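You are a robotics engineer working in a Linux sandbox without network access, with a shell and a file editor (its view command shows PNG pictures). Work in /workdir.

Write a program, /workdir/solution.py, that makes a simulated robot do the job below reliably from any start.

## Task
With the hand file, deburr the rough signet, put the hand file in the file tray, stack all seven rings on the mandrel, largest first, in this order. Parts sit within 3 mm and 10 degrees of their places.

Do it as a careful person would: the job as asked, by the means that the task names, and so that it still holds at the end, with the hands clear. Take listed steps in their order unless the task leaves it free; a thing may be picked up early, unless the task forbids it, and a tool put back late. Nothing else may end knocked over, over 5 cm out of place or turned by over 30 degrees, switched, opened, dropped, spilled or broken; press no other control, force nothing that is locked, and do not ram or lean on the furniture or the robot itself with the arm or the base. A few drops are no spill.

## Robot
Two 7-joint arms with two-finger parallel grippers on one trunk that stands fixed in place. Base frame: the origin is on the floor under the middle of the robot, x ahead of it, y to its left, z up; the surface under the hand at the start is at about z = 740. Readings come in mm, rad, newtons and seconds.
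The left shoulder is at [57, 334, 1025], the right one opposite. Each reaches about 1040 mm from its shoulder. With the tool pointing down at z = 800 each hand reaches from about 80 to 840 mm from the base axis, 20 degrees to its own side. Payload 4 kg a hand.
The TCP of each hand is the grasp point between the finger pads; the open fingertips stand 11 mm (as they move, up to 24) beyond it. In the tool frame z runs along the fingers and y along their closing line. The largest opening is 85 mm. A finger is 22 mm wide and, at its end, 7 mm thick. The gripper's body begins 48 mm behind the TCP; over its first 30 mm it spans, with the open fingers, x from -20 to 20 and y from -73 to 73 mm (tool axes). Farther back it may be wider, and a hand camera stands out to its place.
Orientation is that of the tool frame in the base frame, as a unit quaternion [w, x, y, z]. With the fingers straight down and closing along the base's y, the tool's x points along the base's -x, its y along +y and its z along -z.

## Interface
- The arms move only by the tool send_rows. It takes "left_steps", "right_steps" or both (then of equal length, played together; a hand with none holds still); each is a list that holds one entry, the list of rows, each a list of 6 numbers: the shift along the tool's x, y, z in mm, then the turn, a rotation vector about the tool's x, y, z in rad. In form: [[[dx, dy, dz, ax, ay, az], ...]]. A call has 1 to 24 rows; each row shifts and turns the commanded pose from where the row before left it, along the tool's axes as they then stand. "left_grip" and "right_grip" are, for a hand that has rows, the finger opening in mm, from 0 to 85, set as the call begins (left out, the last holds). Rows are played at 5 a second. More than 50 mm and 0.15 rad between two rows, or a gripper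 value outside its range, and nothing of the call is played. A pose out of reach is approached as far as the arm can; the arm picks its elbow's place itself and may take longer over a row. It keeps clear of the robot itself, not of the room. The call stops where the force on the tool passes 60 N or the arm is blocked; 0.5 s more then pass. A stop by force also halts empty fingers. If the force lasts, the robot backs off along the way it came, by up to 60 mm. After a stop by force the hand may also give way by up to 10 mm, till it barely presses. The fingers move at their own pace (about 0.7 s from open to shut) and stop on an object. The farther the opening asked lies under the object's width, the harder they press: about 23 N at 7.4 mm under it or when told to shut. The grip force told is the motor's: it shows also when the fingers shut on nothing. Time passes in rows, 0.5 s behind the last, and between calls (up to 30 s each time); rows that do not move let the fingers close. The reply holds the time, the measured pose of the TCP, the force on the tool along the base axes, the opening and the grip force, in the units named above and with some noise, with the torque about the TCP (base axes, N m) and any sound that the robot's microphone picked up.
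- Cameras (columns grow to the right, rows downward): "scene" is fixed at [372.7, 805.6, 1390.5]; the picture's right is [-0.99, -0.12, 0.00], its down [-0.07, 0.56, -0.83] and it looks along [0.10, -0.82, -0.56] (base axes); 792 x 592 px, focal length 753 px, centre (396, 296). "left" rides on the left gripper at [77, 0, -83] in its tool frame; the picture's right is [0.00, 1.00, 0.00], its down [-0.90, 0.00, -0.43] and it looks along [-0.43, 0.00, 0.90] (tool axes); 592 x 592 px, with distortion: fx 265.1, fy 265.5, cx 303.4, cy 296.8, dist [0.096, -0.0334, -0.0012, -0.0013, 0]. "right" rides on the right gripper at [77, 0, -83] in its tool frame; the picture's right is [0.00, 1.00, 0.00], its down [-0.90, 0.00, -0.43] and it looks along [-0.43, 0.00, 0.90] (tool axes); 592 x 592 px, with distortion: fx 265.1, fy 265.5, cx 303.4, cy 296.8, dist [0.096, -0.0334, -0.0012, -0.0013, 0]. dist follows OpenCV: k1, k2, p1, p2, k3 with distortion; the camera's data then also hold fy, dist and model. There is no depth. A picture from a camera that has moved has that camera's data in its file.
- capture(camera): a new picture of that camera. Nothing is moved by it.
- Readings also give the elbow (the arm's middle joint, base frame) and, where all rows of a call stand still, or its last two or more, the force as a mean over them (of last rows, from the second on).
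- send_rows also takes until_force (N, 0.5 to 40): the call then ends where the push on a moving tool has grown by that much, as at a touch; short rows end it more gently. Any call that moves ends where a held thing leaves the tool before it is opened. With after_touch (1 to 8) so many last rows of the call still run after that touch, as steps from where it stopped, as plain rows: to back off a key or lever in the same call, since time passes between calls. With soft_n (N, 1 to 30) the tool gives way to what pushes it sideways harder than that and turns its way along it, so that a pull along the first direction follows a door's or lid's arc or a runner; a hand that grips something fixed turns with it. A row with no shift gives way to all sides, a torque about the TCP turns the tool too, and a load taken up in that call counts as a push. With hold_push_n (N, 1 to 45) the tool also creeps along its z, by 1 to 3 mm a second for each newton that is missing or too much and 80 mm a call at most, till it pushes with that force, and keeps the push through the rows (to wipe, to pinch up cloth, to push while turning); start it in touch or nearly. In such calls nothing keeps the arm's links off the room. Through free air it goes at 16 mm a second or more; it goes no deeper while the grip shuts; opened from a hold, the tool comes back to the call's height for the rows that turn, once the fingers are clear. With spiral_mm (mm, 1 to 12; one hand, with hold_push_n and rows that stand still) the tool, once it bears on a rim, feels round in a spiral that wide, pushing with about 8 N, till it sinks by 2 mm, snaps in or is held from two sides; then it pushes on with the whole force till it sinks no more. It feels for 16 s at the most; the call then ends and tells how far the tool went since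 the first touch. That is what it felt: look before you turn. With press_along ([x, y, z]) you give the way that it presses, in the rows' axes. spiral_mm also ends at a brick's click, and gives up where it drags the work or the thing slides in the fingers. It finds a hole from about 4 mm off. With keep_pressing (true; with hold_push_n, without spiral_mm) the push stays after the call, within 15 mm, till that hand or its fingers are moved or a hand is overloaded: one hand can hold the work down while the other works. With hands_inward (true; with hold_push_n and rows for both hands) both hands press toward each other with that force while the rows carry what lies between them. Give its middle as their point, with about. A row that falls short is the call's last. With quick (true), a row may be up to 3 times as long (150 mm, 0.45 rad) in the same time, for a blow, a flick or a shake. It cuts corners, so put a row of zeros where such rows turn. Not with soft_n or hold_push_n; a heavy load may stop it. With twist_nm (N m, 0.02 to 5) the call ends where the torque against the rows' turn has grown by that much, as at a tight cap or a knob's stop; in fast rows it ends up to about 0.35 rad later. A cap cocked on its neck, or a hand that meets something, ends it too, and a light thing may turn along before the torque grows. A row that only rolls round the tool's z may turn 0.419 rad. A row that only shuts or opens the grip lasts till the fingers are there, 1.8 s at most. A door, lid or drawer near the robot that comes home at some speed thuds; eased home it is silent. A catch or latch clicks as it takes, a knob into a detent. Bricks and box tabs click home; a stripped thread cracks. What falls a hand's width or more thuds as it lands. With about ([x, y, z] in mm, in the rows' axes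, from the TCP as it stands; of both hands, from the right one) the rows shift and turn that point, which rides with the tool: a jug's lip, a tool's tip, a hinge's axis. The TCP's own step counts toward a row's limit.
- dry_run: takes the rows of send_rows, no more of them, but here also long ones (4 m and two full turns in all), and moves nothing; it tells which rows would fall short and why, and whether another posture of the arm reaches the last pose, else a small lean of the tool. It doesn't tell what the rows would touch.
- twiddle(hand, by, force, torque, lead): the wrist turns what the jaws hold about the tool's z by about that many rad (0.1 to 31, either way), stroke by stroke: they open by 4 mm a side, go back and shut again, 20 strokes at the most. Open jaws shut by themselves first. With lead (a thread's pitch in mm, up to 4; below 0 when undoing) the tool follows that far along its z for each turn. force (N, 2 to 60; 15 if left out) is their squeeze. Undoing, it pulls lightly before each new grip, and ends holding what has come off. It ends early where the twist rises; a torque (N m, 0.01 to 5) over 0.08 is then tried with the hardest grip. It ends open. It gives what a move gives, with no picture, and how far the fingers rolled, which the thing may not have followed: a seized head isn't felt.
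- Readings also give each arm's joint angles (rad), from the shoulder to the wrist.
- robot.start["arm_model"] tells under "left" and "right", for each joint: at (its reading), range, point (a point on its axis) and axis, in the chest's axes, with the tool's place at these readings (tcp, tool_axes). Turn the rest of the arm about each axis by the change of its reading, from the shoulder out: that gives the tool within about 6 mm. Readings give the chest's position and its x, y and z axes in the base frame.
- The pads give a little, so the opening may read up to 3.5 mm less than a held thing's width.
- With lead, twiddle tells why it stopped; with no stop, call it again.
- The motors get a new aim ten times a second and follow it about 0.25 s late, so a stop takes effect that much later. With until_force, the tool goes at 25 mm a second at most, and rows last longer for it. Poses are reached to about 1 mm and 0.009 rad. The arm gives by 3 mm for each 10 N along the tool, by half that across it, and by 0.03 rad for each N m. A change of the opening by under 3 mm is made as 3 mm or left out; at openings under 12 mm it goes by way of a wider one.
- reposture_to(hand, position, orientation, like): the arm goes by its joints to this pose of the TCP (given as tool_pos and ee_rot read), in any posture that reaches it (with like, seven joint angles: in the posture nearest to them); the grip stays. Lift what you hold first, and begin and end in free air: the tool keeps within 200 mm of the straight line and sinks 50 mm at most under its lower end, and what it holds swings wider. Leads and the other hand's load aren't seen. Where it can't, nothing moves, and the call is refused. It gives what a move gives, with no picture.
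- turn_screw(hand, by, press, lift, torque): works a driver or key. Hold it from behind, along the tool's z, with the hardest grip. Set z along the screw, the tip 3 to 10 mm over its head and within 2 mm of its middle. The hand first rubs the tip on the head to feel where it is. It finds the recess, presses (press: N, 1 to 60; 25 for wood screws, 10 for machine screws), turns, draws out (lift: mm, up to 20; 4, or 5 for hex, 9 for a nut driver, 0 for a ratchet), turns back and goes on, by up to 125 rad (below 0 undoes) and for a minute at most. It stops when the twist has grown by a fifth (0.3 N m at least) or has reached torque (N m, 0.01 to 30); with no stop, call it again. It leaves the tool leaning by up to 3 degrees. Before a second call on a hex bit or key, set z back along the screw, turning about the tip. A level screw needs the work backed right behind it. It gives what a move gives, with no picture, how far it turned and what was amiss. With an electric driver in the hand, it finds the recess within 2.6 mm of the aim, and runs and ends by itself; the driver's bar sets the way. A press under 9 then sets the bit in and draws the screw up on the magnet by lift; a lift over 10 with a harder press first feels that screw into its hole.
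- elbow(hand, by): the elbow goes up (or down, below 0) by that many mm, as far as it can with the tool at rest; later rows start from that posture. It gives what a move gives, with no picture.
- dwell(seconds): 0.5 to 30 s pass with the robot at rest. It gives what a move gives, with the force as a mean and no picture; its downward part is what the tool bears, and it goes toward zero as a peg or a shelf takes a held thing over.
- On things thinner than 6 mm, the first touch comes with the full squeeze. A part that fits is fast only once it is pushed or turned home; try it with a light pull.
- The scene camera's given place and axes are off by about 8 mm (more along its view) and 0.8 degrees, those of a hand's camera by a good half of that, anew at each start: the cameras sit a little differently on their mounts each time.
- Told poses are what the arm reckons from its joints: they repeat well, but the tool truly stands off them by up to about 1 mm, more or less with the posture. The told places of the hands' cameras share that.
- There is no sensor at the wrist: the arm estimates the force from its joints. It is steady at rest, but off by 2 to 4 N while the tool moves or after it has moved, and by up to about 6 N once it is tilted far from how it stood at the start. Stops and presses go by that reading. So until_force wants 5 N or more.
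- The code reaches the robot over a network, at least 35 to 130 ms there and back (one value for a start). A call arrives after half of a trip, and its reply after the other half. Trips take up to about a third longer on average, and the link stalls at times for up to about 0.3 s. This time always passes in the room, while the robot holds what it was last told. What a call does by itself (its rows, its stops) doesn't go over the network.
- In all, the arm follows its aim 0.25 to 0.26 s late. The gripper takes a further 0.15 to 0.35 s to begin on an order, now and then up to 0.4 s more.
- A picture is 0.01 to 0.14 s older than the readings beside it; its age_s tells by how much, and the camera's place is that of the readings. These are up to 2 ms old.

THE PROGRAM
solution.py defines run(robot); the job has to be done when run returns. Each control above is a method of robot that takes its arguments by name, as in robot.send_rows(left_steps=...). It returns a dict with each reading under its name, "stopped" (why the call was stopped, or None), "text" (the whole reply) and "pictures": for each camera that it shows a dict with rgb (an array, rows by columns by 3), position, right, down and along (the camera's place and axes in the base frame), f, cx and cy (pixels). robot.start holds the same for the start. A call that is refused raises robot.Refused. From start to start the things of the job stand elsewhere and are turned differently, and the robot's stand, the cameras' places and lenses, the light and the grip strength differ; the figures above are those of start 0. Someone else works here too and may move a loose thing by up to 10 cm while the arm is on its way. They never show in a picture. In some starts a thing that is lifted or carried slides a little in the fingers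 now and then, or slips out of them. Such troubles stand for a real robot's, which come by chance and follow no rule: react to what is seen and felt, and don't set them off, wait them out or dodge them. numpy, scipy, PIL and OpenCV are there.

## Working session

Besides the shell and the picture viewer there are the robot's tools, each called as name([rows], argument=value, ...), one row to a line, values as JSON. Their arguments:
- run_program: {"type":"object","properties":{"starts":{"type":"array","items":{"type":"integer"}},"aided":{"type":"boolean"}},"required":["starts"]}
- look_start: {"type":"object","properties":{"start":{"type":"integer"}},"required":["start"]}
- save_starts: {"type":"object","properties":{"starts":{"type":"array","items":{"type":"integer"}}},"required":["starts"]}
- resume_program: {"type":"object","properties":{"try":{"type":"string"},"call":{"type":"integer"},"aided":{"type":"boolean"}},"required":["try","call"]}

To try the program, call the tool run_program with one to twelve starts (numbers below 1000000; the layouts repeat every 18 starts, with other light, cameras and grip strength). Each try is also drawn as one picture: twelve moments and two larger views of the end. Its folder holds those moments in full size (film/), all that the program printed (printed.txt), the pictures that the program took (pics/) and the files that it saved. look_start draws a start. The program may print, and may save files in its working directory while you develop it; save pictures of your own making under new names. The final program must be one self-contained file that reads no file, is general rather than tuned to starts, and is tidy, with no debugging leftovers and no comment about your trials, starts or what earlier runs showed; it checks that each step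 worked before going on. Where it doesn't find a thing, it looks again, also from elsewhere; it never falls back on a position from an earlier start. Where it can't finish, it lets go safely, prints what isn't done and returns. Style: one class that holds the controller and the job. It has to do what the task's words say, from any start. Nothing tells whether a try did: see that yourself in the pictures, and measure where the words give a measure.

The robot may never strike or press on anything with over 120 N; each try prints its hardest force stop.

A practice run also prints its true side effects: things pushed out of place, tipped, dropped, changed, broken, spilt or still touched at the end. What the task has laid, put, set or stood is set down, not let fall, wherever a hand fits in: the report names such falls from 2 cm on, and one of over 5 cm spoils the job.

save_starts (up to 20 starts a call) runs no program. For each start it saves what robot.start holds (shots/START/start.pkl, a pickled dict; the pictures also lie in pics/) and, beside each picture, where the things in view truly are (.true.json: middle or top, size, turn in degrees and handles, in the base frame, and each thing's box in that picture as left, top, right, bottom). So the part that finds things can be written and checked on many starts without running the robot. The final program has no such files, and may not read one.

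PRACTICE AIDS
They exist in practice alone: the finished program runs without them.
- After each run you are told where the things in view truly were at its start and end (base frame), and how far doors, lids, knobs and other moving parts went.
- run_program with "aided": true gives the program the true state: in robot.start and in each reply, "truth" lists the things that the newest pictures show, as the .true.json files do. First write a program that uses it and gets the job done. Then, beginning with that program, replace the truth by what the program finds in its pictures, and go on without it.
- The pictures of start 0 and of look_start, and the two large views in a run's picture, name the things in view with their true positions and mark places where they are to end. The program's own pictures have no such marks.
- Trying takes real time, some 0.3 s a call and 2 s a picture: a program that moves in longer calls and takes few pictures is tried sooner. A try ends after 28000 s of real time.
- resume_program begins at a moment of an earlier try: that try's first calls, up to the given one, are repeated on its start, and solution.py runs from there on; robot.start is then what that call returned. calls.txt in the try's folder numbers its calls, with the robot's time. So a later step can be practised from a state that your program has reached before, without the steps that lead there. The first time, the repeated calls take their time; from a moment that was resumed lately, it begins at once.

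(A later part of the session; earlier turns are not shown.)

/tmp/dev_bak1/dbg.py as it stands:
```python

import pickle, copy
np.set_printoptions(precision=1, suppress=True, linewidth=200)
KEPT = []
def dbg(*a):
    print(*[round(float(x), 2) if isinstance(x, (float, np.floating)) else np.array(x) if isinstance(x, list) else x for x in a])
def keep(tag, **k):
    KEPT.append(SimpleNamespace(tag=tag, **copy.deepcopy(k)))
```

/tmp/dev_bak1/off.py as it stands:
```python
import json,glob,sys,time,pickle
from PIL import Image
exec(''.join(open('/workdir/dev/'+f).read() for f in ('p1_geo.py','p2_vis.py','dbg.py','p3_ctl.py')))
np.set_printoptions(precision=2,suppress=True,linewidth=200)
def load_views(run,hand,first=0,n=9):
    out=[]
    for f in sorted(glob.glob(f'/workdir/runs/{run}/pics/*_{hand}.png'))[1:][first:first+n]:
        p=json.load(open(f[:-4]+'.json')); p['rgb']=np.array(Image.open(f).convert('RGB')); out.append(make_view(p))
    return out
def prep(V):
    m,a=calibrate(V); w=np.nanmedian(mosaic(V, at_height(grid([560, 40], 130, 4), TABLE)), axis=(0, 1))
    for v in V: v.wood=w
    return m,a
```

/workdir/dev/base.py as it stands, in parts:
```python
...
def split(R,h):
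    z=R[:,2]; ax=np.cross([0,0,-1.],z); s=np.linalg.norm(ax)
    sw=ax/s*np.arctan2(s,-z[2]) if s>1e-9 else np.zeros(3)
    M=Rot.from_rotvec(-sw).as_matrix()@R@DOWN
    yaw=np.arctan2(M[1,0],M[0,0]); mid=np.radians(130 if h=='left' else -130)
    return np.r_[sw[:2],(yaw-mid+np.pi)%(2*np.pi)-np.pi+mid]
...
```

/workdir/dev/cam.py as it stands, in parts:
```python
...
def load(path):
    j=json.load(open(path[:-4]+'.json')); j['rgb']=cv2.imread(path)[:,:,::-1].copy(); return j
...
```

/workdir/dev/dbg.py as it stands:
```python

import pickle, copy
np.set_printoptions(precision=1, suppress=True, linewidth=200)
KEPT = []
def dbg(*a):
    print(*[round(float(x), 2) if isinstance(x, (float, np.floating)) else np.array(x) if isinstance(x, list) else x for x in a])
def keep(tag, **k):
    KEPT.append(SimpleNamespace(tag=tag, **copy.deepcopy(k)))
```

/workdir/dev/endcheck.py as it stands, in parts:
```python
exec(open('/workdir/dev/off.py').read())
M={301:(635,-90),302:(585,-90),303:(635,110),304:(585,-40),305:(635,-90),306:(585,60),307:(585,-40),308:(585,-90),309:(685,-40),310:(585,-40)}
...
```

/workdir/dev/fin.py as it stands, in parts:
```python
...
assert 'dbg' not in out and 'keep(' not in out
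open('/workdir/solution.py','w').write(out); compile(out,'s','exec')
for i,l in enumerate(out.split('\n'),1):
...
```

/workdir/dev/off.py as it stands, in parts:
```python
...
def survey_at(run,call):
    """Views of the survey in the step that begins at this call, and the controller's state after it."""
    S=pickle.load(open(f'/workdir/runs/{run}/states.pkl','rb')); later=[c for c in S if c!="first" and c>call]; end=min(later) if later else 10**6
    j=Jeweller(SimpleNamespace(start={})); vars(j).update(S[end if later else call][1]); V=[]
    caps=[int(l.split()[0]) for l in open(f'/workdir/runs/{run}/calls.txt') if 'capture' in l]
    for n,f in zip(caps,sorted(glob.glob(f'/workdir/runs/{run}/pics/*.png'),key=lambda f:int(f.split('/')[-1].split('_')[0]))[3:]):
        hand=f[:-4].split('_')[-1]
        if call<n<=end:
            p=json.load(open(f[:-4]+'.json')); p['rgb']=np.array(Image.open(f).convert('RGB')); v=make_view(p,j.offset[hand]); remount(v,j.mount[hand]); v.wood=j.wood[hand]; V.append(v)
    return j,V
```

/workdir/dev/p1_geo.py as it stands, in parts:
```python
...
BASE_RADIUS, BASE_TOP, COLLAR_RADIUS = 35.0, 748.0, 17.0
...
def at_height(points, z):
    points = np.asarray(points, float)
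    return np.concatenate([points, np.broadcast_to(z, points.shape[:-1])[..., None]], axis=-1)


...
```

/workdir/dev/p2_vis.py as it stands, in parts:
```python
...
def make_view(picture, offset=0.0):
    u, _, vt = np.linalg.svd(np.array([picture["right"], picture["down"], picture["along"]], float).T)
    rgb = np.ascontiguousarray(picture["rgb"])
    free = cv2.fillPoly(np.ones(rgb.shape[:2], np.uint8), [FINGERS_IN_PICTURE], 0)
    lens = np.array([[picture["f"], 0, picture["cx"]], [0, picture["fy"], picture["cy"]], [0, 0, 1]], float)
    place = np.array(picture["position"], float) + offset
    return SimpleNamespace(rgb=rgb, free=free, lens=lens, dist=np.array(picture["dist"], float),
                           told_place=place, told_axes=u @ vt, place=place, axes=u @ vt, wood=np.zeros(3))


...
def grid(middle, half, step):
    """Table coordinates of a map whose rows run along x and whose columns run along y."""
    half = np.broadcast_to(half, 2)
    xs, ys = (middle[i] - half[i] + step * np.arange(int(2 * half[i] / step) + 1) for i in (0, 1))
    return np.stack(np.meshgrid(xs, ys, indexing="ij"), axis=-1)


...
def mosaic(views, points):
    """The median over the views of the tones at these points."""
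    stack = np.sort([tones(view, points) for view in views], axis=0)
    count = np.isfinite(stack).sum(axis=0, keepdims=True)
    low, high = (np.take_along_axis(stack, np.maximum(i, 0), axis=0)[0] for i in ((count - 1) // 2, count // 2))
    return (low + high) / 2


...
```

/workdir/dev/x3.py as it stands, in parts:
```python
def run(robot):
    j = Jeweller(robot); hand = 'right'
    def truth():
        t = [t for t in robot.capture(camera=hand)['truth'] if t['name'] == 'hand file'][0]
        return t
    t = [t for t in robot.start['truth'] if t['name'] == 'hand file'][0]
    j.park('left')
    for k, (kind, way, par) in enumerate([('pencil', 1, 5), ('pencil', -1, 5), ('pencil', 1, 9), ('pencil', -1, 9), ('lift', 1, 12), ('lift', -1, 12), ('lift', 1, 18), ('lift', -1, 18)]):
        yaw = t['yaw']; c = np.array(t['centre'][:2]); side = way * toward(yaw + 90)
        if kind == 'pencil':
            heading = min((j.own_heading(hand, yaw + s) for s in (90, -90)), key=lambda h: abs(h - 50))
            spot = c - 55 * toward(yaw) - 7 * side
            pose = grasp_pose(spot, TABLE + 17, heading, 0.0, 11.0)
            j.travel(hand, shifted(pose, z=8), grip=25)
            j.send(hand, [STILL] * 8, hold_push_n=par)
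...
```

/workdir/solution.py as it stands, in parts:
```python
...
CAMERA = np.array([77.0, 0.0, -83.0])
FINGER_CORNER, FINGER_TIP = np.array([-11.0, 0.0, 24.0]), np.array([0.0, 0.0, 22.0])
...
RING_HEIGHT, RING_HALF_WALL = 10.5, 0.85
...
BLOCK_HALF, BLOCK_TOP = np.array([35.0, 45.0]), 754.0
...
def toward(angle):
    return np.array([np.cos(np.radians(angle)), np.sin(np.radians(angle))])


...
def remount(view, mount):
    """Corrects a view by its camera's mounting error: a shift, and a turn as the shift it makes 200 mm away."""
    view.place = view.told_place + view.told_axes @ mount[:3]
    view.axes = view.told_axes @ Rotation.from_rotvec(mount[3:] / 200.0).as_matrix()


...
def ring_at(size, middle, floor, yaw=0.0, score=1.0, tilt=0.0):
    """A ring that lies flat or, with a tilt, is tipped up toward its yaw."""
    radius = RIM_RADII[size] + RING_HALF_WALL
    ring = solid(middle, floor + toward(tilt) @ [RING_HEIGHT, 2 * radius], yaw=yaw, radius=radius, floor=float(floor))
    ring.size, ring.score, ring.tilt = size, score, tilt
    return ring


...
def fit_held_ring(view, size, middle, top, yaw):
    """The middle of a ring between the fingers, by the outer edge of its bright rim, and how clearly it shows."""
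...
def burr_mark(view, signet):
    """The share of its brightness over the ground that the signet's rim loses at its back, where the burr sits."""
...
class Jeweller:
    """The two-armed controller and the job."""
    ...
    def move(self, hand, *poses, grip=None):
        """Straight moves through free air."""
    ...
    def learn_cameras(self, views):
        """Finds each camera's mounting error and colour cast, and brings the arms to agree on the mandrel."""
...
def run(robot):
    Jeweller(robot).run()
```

View /workdir/pics/end042.png

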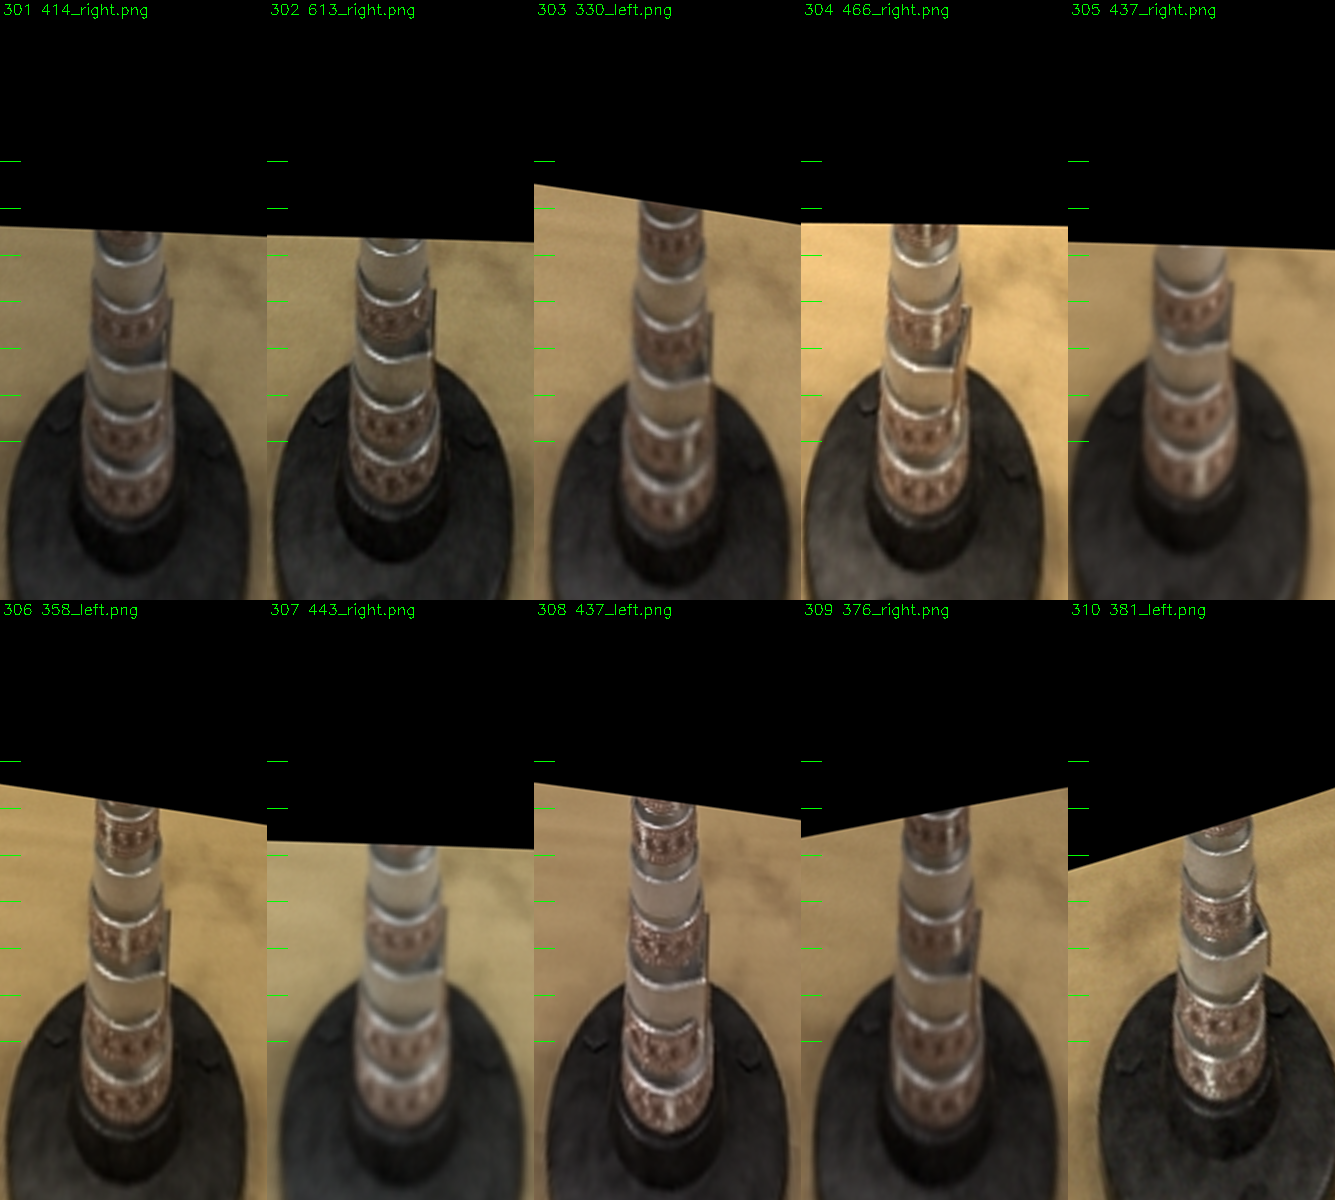

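View /workdir/pics/burr042.png

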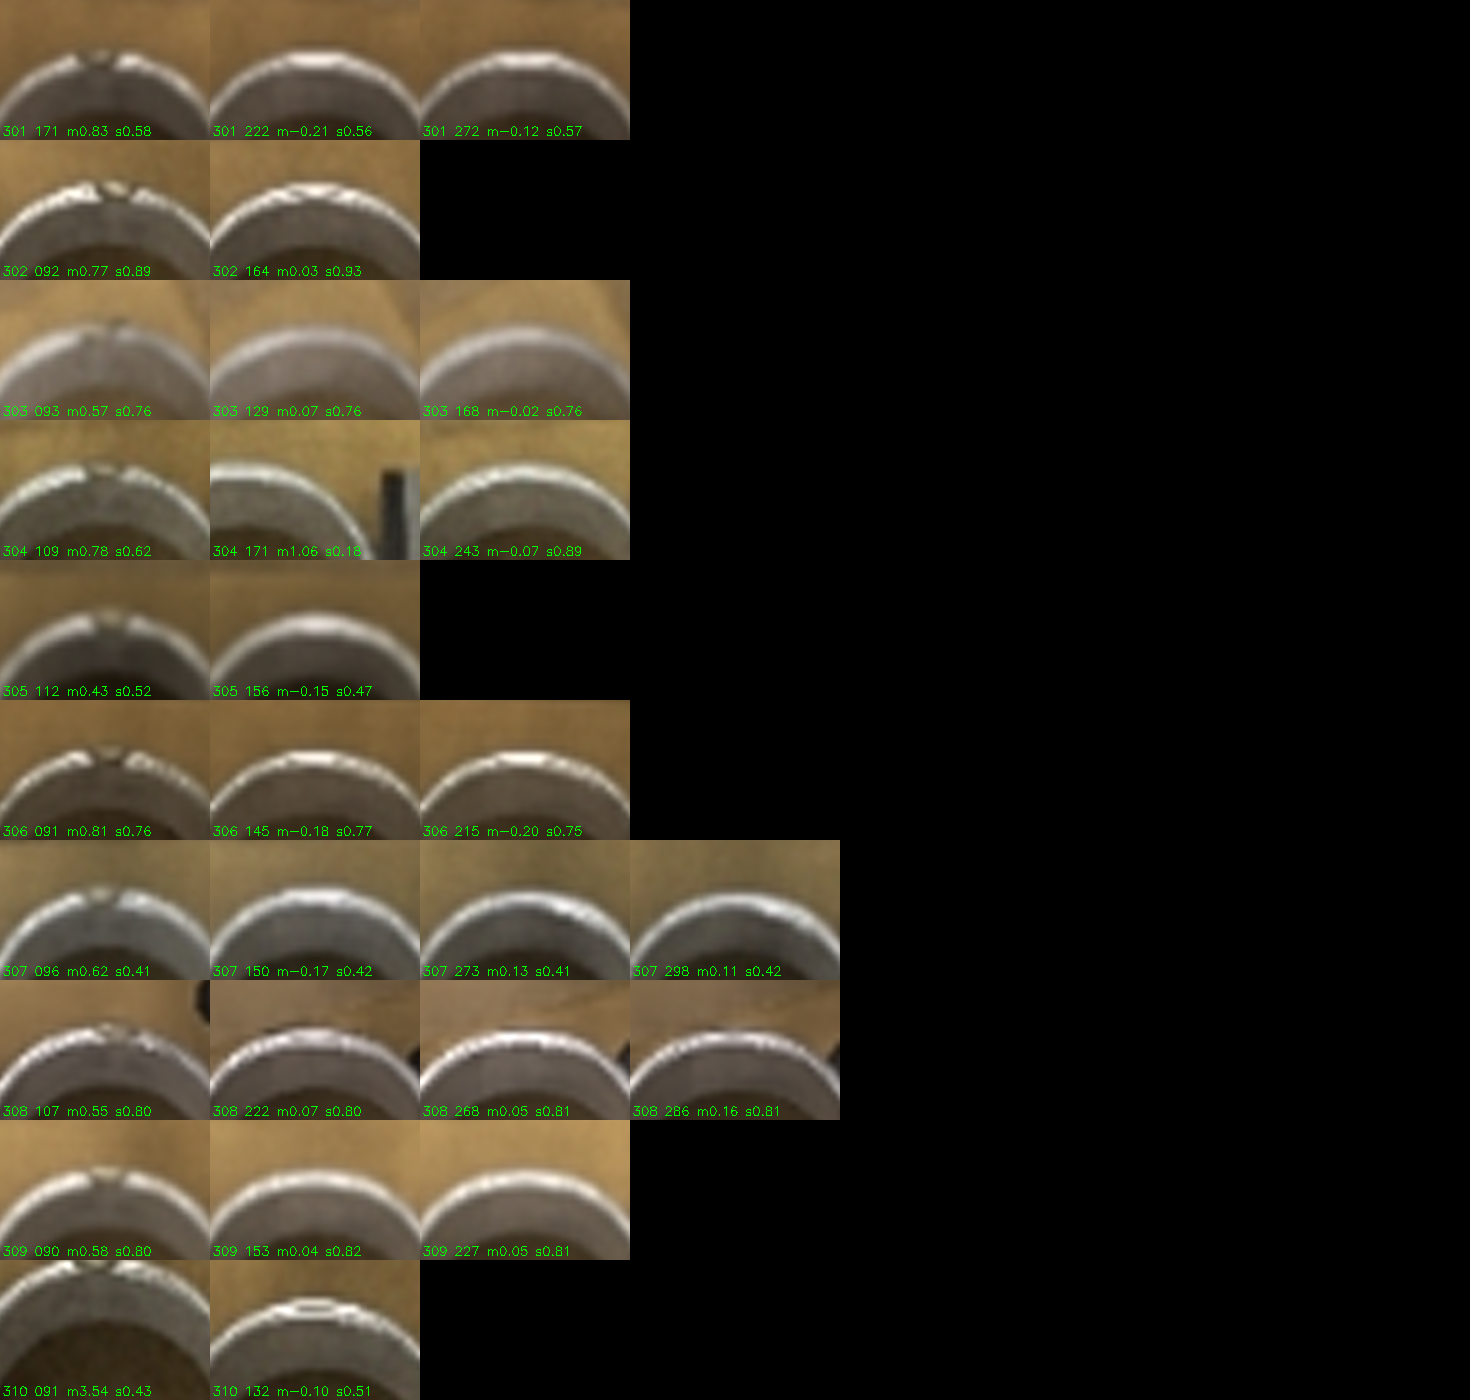

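```bash
cd /workdir && for d in runs/03[3-9]_* runs/04[01]_*; do echo -n "$(basename $d): "; grep "^ burr" $d/printed.txt | awk '{printf "%s ", $3}'; echo -n " | inhand "; grep "^ inhand" $d/printed.txt | awk '{printf "%s ", $3}'; echo -n " | marks "; grep "^  mark" $d/printed.txt | awk '{printf "%s ", $2}'; echo; done; grep -l "signet no longer sits" runs/*/printed.txt
cat > dev/setb.py <<'E'
exec(open('/workdir/dev/off.py').read())
rows=[]
for run in sys.argv[1:]:
    F=sorted(glob.glob(f'/workdir/runs/{run}/pics/*.png'),key=lambda f:int(f.split('/')[-1].split('_')[0]))[3:]
    caps=[l.split()[:2] for l in open(f'/workdir/runs/{run}/calls.txt') if 'capture' in l]
    P=[json.load(open(f[:-4]+'.json')) for f in F]
    starts=[i for i,p in enumerate(P) if np.linalg.norm(np.array(p['position'])-[370,240,1020])<25 and 'left' in F[i]]
    print(run,[(i,caps[i]) for i in starts])
    for i in starts[1:]:
        ims=[]
        for f,c in zip(F[i-2:i],caps[i-2:i]):
            im=np.array(Image.open(f).convert('RGB').resize((300,300))); cv2.putText(im,f'{run[-3:]} {f.split("/")[-1][:-4]} c{c[0]} {c[1]}s',(2,14),0,0.5,(0,255,0),1); ims.append(im)
        for k in (starts[starts.index(i)-1],i):
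            V=[]
            for f,p in zip(F[k:k+18],P[k:k+18]):
                p=dict(p); p['rgb']=np.array(Image.open(f).convert('RGB')); V.append(make_view(p))
            col=mosaic(V,at_height(grid([570,-20],[225,300],1.5),BASE_TOP)); ims.append(np.clip(np.exp(np.nan_to_num(col))-6,0,255).astype(np.uint8)[::-1,::-1][:300,:400])
        rows.append(np.hstack(ims))
Image.fromarray(np.vstack(rows[:4])).save('pics/setb1.png')
if rows[4:]: Image.fromarray(np.vstack(rows[4:])).save('pics/setb2.png')
E
python dev/setb.py 042_start301 042_start302 042_start304 042_start305 042_start307 042_start308 042_start310
```

```text
033_start0:  | inhand  | marks 
033_start11:  | inhand  | marks 
033_start4:  | inhand  | marks 
033_start9:  | inhand  | marks 
034_start0:  | inhand 0.62 0.48 0.7 0.47 0.53 0.43  | marks 
034_start11:  | inhand 0.57 0.57 0.54 0.46 0.36  | marks 
034_start4:  | inhand  | marks 
034_start9:  | inhand 0.7 0.65 0.58 0.55 0.45 0.45  | marks 
035_start0: 0.9 0.89 0.9 0.92 0.91 0.85  | inhand 0.6 0.51 0.55 0.48 0.62 0.47 0.34  | marks -0.02 0.12 0.02 0.2 0.13 -0.02 
035_start16: 0.86 0.89 0.89  | inhand 0.7 0.67 0.64 0.52 0.55 0.61 0.47  | marks 0.45 -0.12 -0.15 
035_start2: 0.79 0.82 0.82  | inhand 0.67 0.6 0.72 0.58 0.47 0.43 0.48  | marks 0.27 -0.04 -0.05 
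035_start5: 0.82 0.86 0.91 0.9  | inhand 0.62 0.52 0.64 0.53 0.49 0.45 0.47  | marks 0.52 -0.12 -0.13 -0.17 
035_start7: 0.82 0.83 0.81 0.79  | inhand 0.67 0.6 0.55 0.51 0.6 0.48 0.45  | marks 0.54 -0.05 -0.07 -0.13 
035_start8: 0.77 0.81 0.82 0.87 0.91 0.89  | inhand 0.61 0.49 0.62 0.58 0.39 0.38 0.32  | marks 0.52 0.53 0.36 0.31 -0.05 -0.15 
036_start0: 0.88 0.89 0.87 0.89 0.89  | inhand 0.62 0.52 0.57 0.52 0.42 0.45 0.42  | marks 0.21 0.02 0.88 0.05 -0.04 
037_start100: 0.91 0.95 0.95  | inhand 0.61 0.68 0.69 0.6 0.58 0.42 0.42  | marks 0.72 -0.12 0.04 
037_start103: 0.77 0.82 0.82  | inhand 0.7 0.65 0.77 0.63 0.52 0.49 0.37  | marks 0.87 -0.15 -0.17 
037_start104: 0.91 0.95 0.94  | inhand 0.45 0.62 0.56 0.53 0.52 0.45 0.41  | marks 0.78 0.16 0.16 
037_start107: 0.87 0.9  | inhand 0.56 0.49 0.56 0.61 0.42 0.53 0.45 0.38  | marks 0.99 -0.19 
037_start108: 0.77 0.84 0.85  | inhand 0.58 0.61 0.53 0.55 0.53 0.48 0.42  | marks 0.75 -0.11 -0.08 
037_start109: 0.93 0.96 0.94  | inhand 0.66 0.61 0.68 0.56 0.46 0.44 0.43  | marks 0.96 -0.16 -0.15 
037_start111: 0.88 0.89 0.9 0.91  | inhand 0.64 0.58 0.78 0.59 0.58 0.45 0.41  | marks 0.68 -0.01 0.06 -0.05 
037_start114: 0.87 0.9 0.93 0.92  | inhand 0.59 0.54 0.69 0.56 0.45 0.53 0.46  | marks 0.67 -0.08 -0.08 -0.12 
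038_start200: 0.86 0.83 0.84 0.84 0.85 0.86 0.87  | inhand 0.68 0.55 0.68 0.78 0.56 0.5 0.43 0.43  | marks -0.1 0.79 -0.11 0.01 0.13 -0.19 -0.05 
038_start202: 0.87 0.9 0.89  | inhand 0.65 0.6 0.68 0.57 0.42 0.41 0.39  | marks 0.75 0.01 0.02 
038_start203: 0.84 0.89 0.88  | inhand 0.59 0.54 0.62 0.5 0.4 0.42 0.39  | marks 0.68 -0.07 -0.08 
038_start205: 0.78 0.8 0.81  | inhand 0.6 0.57 0.58 0.53 0.51 0.44 0.48  | marks 0.85 -0.11 -0.04 
038_start206: 0.82 0.85 0.87  | inhand 0.58 0.58 0.59 0.45 0.42 0.39 0.37  | marks 0.76 -0.04 0.08 
038_start207: 0.84 0.85 0.88  | inhand 0.55 0.59 0.56 0.56 0.45 0.37 0.42  | marks 0.75 0.13 -0.02 
038_start209:  | inhand  | marks 
038_start210: 0.74 0.78 0.77  | inhand 0.65 0.62 0.66 0.49 0.51 0.43 0.48  | marks 0.56 -0.07 -0.14 
038_start213: 0.86 0.86  | inhand 0.55 0.64 0.58 0.61 0.44 0.33 0.39  | marks 0.51 -0.01 
038_start214: 0.89 0.92 0.92  | inhand 0.59 0.58 0.64 0.46 0.56  | marks 0.6 -0.0 0.04 
039_start1:  | inhand  | marks 
040_start200:  | inhand  | marks 
041_start200: 0.86 0.85  | inhand 0.69 0.48 0.63 0.53 0.54 0.5 0.47  | marks -0.08 0.07 
042_start301 [(0, ['4', '7.6']), (20, ['72', '128.1'])]
042_start302 [(0, ['4', '7.4']), (23, ['210', '332.3']), (44, ['281', '431.2']), (64, ['350', '542.7']), (83, ['407', '633.1'])]
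042_start304 [(0, ['4', '7.3']), (41, ['342', '538.2'])]
042_start305 [(0, ['4', '7.3']), (24, ['208', '337.4'])]
042_start307 [(0, ['4', '7.4']), (23, ['177', '299.2'])]
042_start308 [(0, ['5', '23.8']), (23, ['132', '239.7'])]
042_start310 [(0, ['5', '14.3']), (23, ['158', '257.4'])]
```

View /workdir/pics/setb1.png

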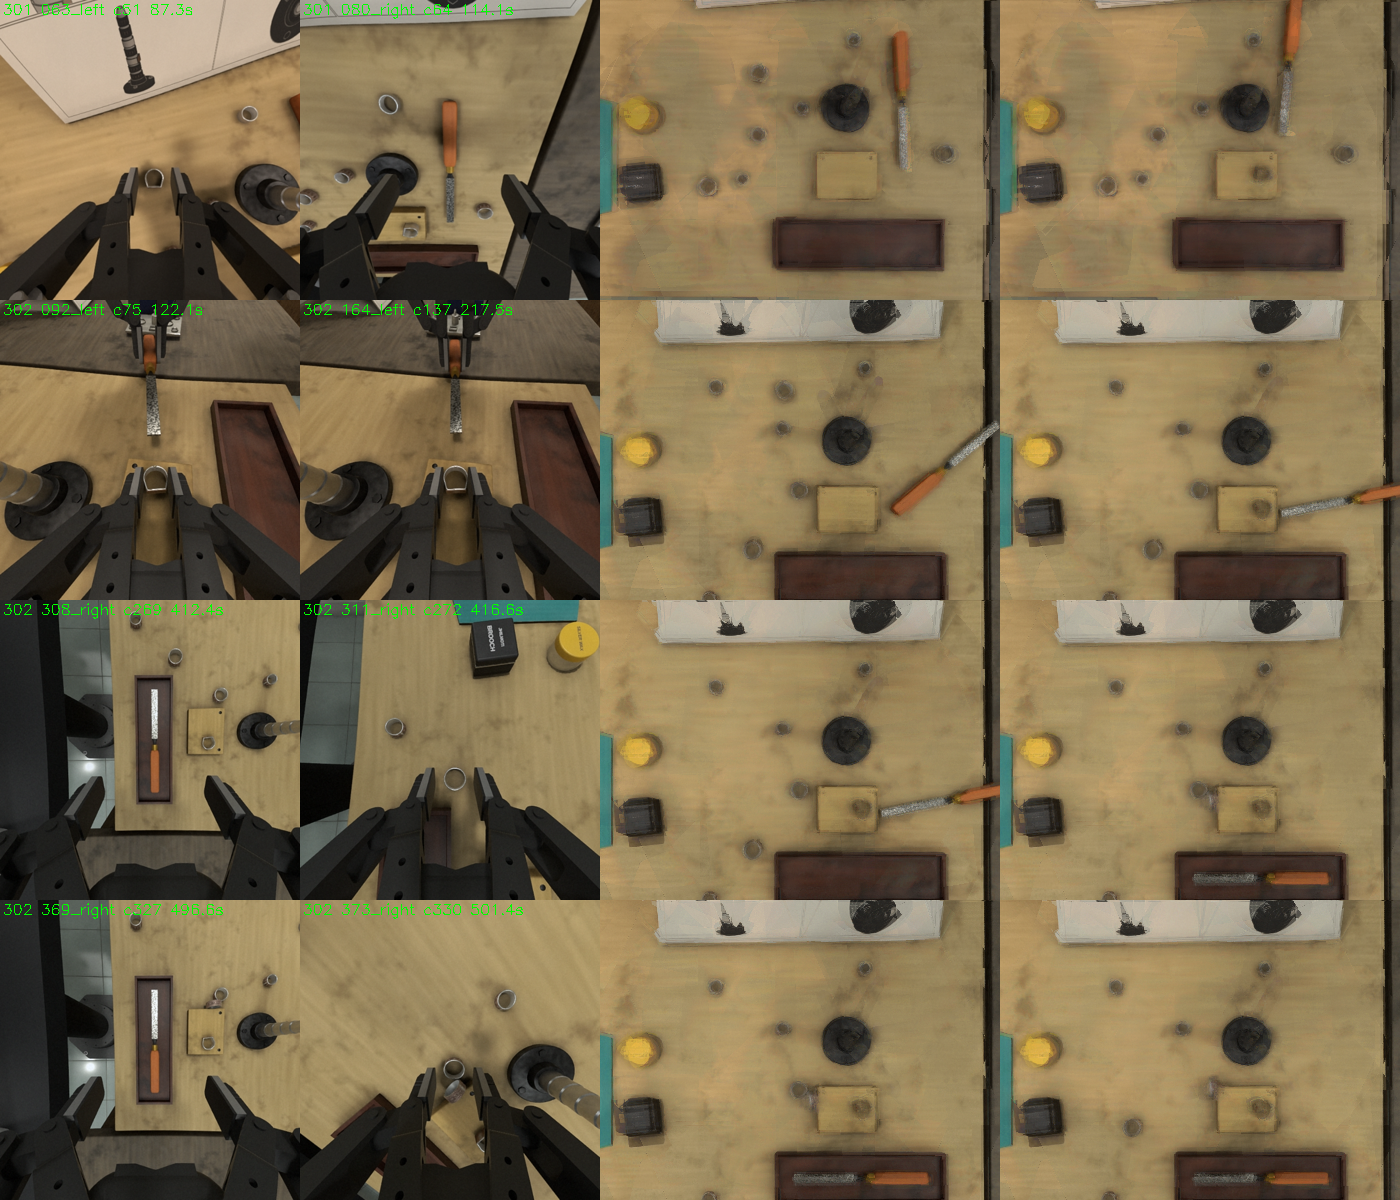

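View /workdir/pics/setb2.png

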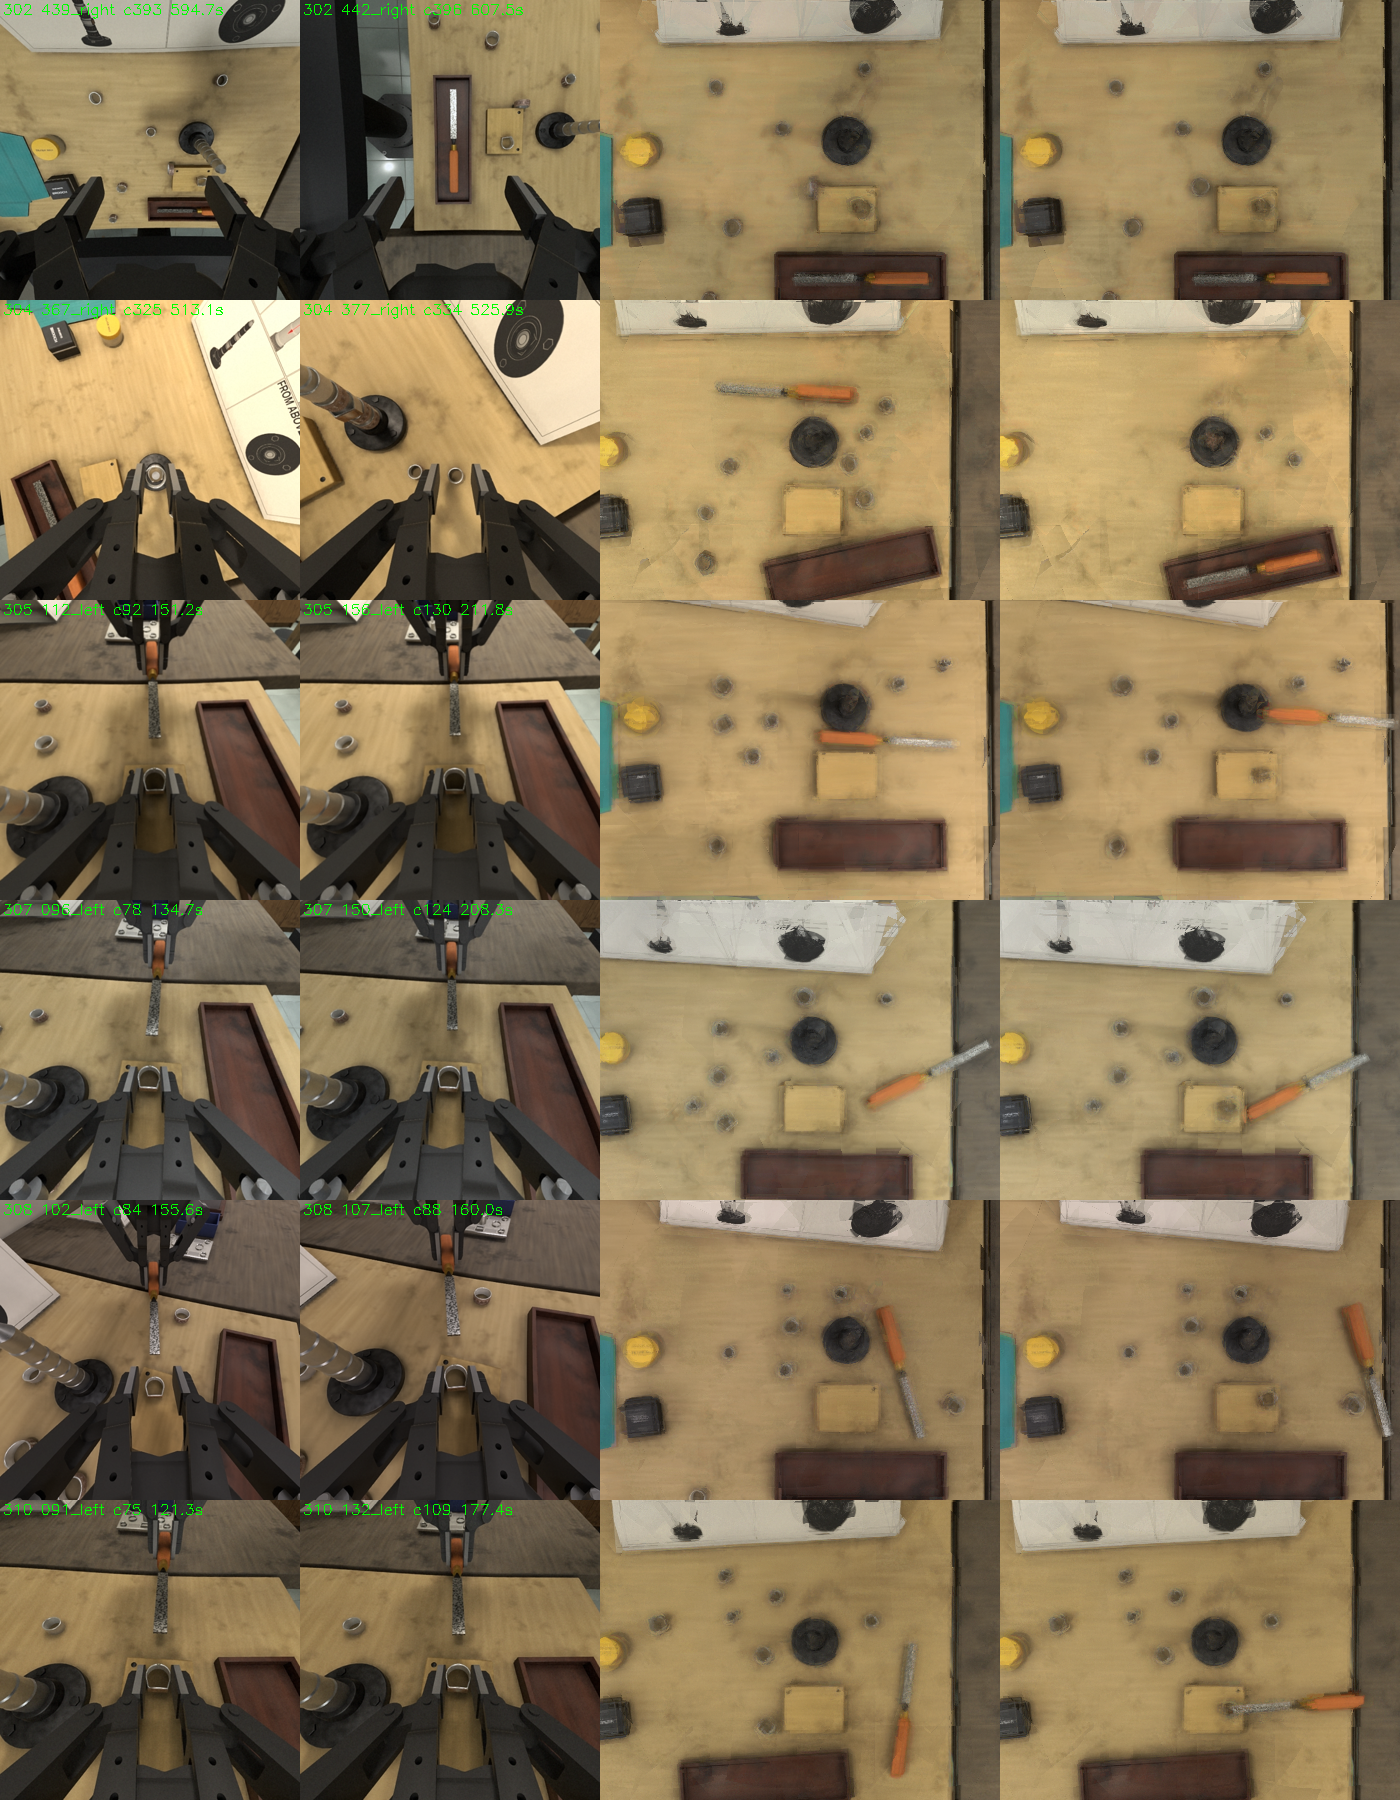

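```bash
cd /workdir && cat > dev/t61.py <<'E'
exec(open('/workdir/dev/off.py').read())
dbg=lambda *a:None
def world(run):
    F=sorted(glob.glob(f'/workdir/runs/{run}/pics/*.png'),key=lambda f:int(f.split('/')[-1].split('_')[0]))[3:]
    def raw(f,off=0.0):
        p=json.load(open(f[:-4]+'.json')); p['rgb']=np.array(Image.open(f).convert('RGB')); return make_view(p,off)
    j=Jeweller(SimpleNamespace(start={})); j.learn_cameras({'left':[raw(f) for f in F[:9]],'right':[raw(f) for f in F[9:18]]})
    def view(f):
        h=f[:-4].split('_')[-1]; v=raw(f,j.offset[h]); remount(v,j.mount[h]); v.wood=j.wood[h]; return v
    return j,F,view
if __name__=='__main__':
    j,F,view=world('042_start307')
    for f in F:
        if f.split('/')[-1][:3] in ('096','150','273','298'):
            v=view(f); R=np.array([[0,1,0],[-0.90,0,-0.43],[-0.43,0,0.90]]).T; u,_,vt=np.linalg.svd(R); T=v.told_axes@(u@vt).T; tcp=v.told_place-T@CAMERA
            yaw=np.degrees(np.arctan2(T[1,2],T[0,2]))+180; g=(tcp+T@FINGER_CORNER)[:2]-3.5*toward(yaw)
            m,s=fit_held_ring(v,2,g,BLOCK_TOP+RING_HEIGHT,yaw); print(f[-12:],round(s,2),round(burr_mark(v,ring_at(2,m,BLOCK_TOP,yaw)),2))
    j,F,view=world('042_start304'); print([f.split('/')[-1][:-4] for f in F[38:]])
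    col=mosaic([view(f) for f in F[41:59]],at_height(grid([600,-80],[150,200],0.75),750.0))
    a=np.clip(np.exp(np.nan_to_num(col)+j.wood['left'])-6,0,255).astype(np.uint8)[::-1,::-1]
    Image.fromarray(np.hstack([a[:400]]+[np.array(Image.open(F[k]).convert('RGB').resize((400,400))) for k in (40,60)])).save('pics/c304.png')
E
python dev/t61.py
python - <<'E'
src=open('/workdir/dev/final_v2.py').read()
src=src.replace("    Jeweller(robot).run()\n","""    j = Jeweller(robot)
    j.reading = robot.dwell(seconds=0.5)
    j.move("left", np.array([404.0, 218.0, 1095.0, -60.0, 0.0, 0.0]))
    j.move("left", np.array([404.0, 218.0, 1095.0, 0.0, 0.0, 0.0]))
    robot.capture(camera="scene")
""")
open('/workdir/solution.py','w').write(src); open('/workdir/dev/lookonly.py','w').write(src)
E
```

```text
096_left.png 0.87 0.6
150_left.png 0.92 -0.2
273_left.png 0.92 0.13
298_left.png 0.93 0.13
['362_right', '367_right', '377_right', '385_left', '387_left', '390_left', '395_left', '398_left', '400_left', '402_left', '404_left', '406_left', '409_right', '411_right', '414_right', '419_right', '422_right', '424_right', '426_right', '428_right', '430_right', '433_right', '436_right', '442_right', '451_right', '456_right', '466_right']
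```

View /workdir/pics/c304.png

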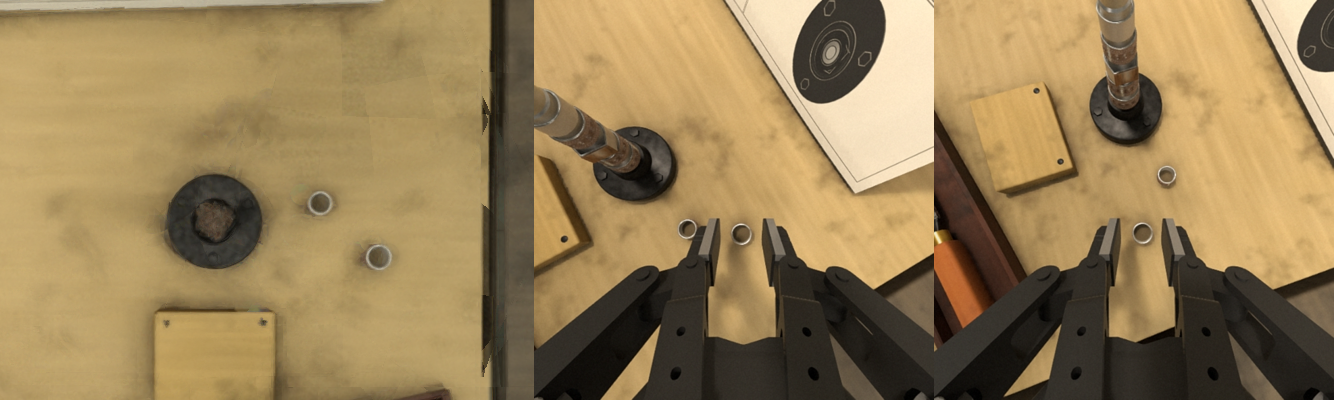

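resume_program(try="042_start301", call=371)

```text
start 301: the program ran to its end; ended at 606 s after 4 calls; force stops 0; side effects: none; picture: runs/043_start301/film.png
truly, at the start (base frame, mm): hand file middle [643.0, -175.0, 748.0], turned -178.0 degrees; rough signet middle [687.0, 41.0, 745.0], turned 166.0 degrees; file tray top [430.0, -110.0, 744.0], turned -90.0 degrees; filigree ring middle [566.0, -237.0, 745.0], turned 106.0 degrees; filigree ring middle [515.0, 119.0, 745.0], turned 115.0 degrees; filigree ring middle [593.0, 42.0, 745.0], turned -88.0 degrees; plain band middle [737.0, -102.0, 745.0], turned 121.0 degrees; filigree ring middle [633.0, -23.0, 745.0], turned 35.0 degrees; filigree ring middle [526.0, 66.0, 745.0], turned 62.0 degrees; file tray middle [430.0, -110.0, 747.0], turned -90.0 degrees; brooch case middle [520.0, 215.0, 754.0], turned -84.0 degrees; casket lid middle [575.0, -475.0, 756.0], turned -2.0 degrees; tin middle [620.0, 215.0, 752.0], turned -90.0 degrees; teal box lid flap middle [560.0, 289.0, 741.0], turned to 0.0 degrees (shut 90.0, open 0.0)
truly, at the end (base frame, mm): hand file middle [431.0, -110.0, 752.0], turned -90.0 degrees; rough signet middle [635.0, -91.0, 796.0], turned -91.0 degrees; file tray top [430.0, -110.0, 744.0], turned -90.0 degrees; filigree ring middle [635.0, -90.0, 767.0], turned 112.0 degrees; filigree ring middle [635.0, -90.0, 782.0], turned 86.0 degrees; filigree ring middle [635.0, -90.0, 810.0], turned -97.0 degrees; plain band middle [635.0, -90.0, 824.0], turned 117.0 degrees; filigree ring middle [635.0, -90.0, 838.0], turned 44.0 degrees; filigree ring middle [635.0, -90.0, 852.0], turned 44.0 degrees; brooch case middle [520.0, 215.0, 754.0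], turned -84.0 degrees; casket lid middle [575.0, -475.0, 756.0], turned -2.0 degrees; teal box lid flap middle [560.0, 289.0, 741.0], turned to 0.0 degrees (shut 90.0, open 0.0); teal box right lid wing middle [441.0, 387.0, 741.0], turned to 0.0 degrees (shut 90.0, open 0.0); tin middle [620.0, 215.0, 752.0], turned -90.0 degrees; velvet liner middle [570.0, -588.0, 754.0], turned 1.0 degrees; teal box lid middle [560.0, 390.0, 741.0], turned to 0.0 degrees (shut 90.0, open 0.0)
truly, parts that move: teal box lid flap turns from 90 (shut) to 0 (open) degrees: 0 at the start, 0 to 0 on the way, 0 at the end; teal box right back ear turns from 90 (shut) to 0 (open) degrees: 0 at the start, 0 to 0 on the way, 0 at the end; teal box right lid wing turns from 90 (shut) to 0 (open) degrees: 0 at the start, 0 to 0 on the way, 0 at the end; teal box right side turns from 90 (shut) to 0 (open) degrees: 0 at the start, 0 to 0 on the way, 0 at the end; teal box back wall turns from 90 (shut) to 0 (open) degrees: -0 at the start, -0 to -0 on the way, -0 at the end; teal box lid turns from 90 (shut) to 0 (open) degrees: 0 at the start, 0 to 0 on the way, 0 at the end; teal box left lid wing turns from 90 (shut) to 0 (open) degrees: 0 at the start, 0 to 0 on the way, 0 at the end; teal box left back ear turns from 90 (shut) to 0 (open) degrees: 0 at the start, 0 to 0 on the way, 0 at the end
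```

resume_program(try="042_start309", call=334)

```text
start 309: the program ran to its end; ended at 533 s after 4 calls; force stops 0; side effects: none; picture: runs/044_start309/film.png
truly, at the start (base frame, mm): hand file middle [742.0, -142.0, 748.0], turned 59.0 degrees; rough signet middle [625.0, -152.0, 745.0], turned 3.0 degrees; file tray top [489.0, -73.0, 744.0], turned -73.0 degrees; filigree ring middle [731.0, 117.0, 745.0], turned -35.0 degrees; filigree ring middle [749.0, 42.0, 745.0], turned 93.0 degrees; filigree ring middle [437.0, 136.0, 745.0], turned 73.0 degrees; plain band middle [567.0, 162.0, 745.0], turned -86.0 degrees; filigree ring middle [621.0, 68.0, 745.0], turned 44.0 degrees; filigree ring middle [457.0, 183.0, 745.0], turned -19.0 degrees; file tray middle [489.0, -73.0, 747.0], turned -73.0 degrees; casket lid middle [625.0, -425.0, 756.0], turned -2.0 degrees; brooch case middle [570.0, 265.0, 754.0], turned -84.0 degrees
truly, at the end (base frame, mm): hand file middle [488.0, -74.0, 752.0], turned 107.0 degrees; rough signet middle [685.0, -41.0, 796.0], turned -91.0 degrees; file tray top [489.0, -73.0, 744.0], turned -73.0 degrees; filigree ring middle [685.0, -41.0, 767.0], turned -45.0 degrees; filigree ring middle [685.0, -40.0, 782.0], turned 83.0 degrees; filigree ring middle [685.0, -40.0, 810.0], turned 43.0 degrees; plain band middle [685.0, -40.0, 824.0], turned -106.0 degrees; filigree ring middle [685.0, -40.0, 838.0], turned 33.0 degrees; filigree ring middle [685.0, -40.0, 852.0], turned -50.0 degrees; brooch case middle [570.0, 265.0, 754.0], turned -84.0 degrees; casket lid middle [625.0, -425.0, 756.0], turned -2.0 degrees; velvet liner middle [620.0, -538.0, 754.0], turned 1.0 degrees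; teal box right lid wing middle [491.0, 437.0, 741.0], turned to 0.0 degrees (shut 90.0, open 0.0); teal box lid flap middle [610.0, 339.0, 741.0], turned to 0.0 degrees (shut 90.0, open 0.0); tin middle [670.0, 265.0, 752.0], turned -90.0 degrees
truly, parts that move: teal box right lid wing turns from 90 (shut) to 0 (open) degrees: 0 at the start, 0 to 0 on the way, 0 at the end; teal box right back ear turns from 90 (shut) to 0 (open) degrees: 0 at the start, 0 to 0 on the way, 0 at the end; teal box right side turns from 90 (shut) to 0 (open) degrees: 0 at the start, 0 to 0 on the way, 0 at the end; teal box lid turns from 90 (shut) to 0 (open) degrees: 0 at the start, 0 to 0 on the way, 0 at the end; teal box lid flap turns from 90 (shut) to 0 (open) degrees: 0 at the start, 0 to 0 on the way, 0 at the end; teal box left lid wing turns from 90 (shut) to 0 (open) degrees: 0 at the start, 0 to 0 on the way, 0 at the end; teal box back wall turns from 90 (shut) to 0 (open) degrees: -0 at the start, -0 to -0 on the way, -0 at the end
```

resume_program(try="042_start310", call=340)

```text
start 310: the program ran to its end; ended at 545 s after 4 calls; force stops 0; side effects: none; picture: runs/045_start310/film.png
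truly, at the start (base frame, mm): hand file middle [484.0, -176.0, 748.0], turned -7.0 degrees; rough signet middle [458.0, 32.0, 745.0], turned 52.0 degrees; file tray top [376.0, 34.0, 744.0], turned 94.0 degrees; filigree ring middle [611.0, 195.0, 745.0], turned -19.0 degrees; filigree ring middle [566.0, 35.0, 745.0], turned -155.0 degrees; filigree ring middle [653.0, 18.0, 745.0], turned 36.0 degrees; plain band middle [616.0, -127.0, 745.0], turned 4.0 degrees; filigree ring middle [684.0, 94.0, 745.0], turned -90.0 degrees; filigree ring middle [623.0, 83.0, 745.0], turned -53.0 degrees; brooch case middle [470.0, 265.0, 754.0], turned -84.0 degrees; tin middle [570.0, 265.0, 752.0], turned -90.0 degrees; teal box lid flap middle [510.0, 339.0, 741.0], turned to 0.0 degrees (shut 90.0, open 0.0); teal box lid middle [510.0, 440.0, 741.0], turned to 0.0 degrees (shut 90.0, open 0.0); teal box right lid wing middle [391.0, 437.0, 741.0], turned to 0.0 degrees (shut 90.0, open 0.0); teal box left lid wing middle [629.0, 437.0, 741.0], turned to 0.0 degrees (shut 90.0, open 0.0); file tray middle [376.0, 34.0, 747.0], turned 94.0 degrees
truly, at the end (base frame, mm): hand file middle [376.0, 33.0, 752.0], turned 94.0 degrees; rough signet middle [585.0, -40.0, 796.0], turned -89.0 degrees; file tray top [376.0, 34.0, 744.0], turned 94.0 degrees; filigree ring middle [585.0, -40.0, 767.0], turned -33.0 degrees; filigree ring middle [585.0, -40.0, 782.0], turned -151.0 degrees; filigree ring middle [585.0, -40.0, 810.0], turned 29.0 degrees; plain band middle [585.0, -40.0, 824.0], turned 10.0 degrees; filigree ring middle [585.0, -40.0, 838.0], turned -105.0 degrees; filigree ring middle [585.0, -40.0, 852.0], turned -58.0 degrees; brooch case middle [470.0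, 265.0, 754.0], turned -84.0 degrees; casket lid middle [525.0, -425.0, 756.0], turned -2.0 degrees; velvet liner middle [520.0, -538.0, 754.0], turned 1.0 degrees; tin middle [570.0, 265.0, 752.0], turned -90.0 degrees; teal box lid flap middle [510.0, 339.0, 741.0], turned to 0.0 degrees (shut 90.0, open 0.0); file tray middle [376.0, 34.0, 747.0], turned 94.0 degrees; teal box right lid wing middle [391.0, 437.0, 741.0], turned to 0.0 degrees (shut 90.0, open 0.0)
truly, parts that move: teal box lid flap turns from 90 (shut) to 0 (open) degrees: 0 at the start, 0 to 0 on the way, 0 at the end; teal box lid turns from 90 (shut) to 0 (open) degrees: 0 at the start, 0 to 0 on the way, 0 at the end; teal box right lid wing turns from 90 (shut) to 0 (open) degrees: 0 at the start, 0 to 0 on the way, 0 at the end; teal box left lid wing turns from 90 (shut) to 0 (open) degrees: 0 at the start, 0 to 0 on the way, 0 at the end; teal box right back ear turns from 90 (shut) to 0 (open) degrees: 0 at the start, 0 to 0 on the way, 0 at the end; teal box back wall turns from 90 (shut) to 0 (open) degrees: -0 at the start, -0 to -0 on the way, -0 at the end; teal box right side turns from 90 (shut) to 0 (open) degrees: 0 at the start, 0 to 0 on the way, 0 at the end
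```

```bash
cd /workdir && cp dev/final_v2.py solution.py
```

```text
(no output)
```

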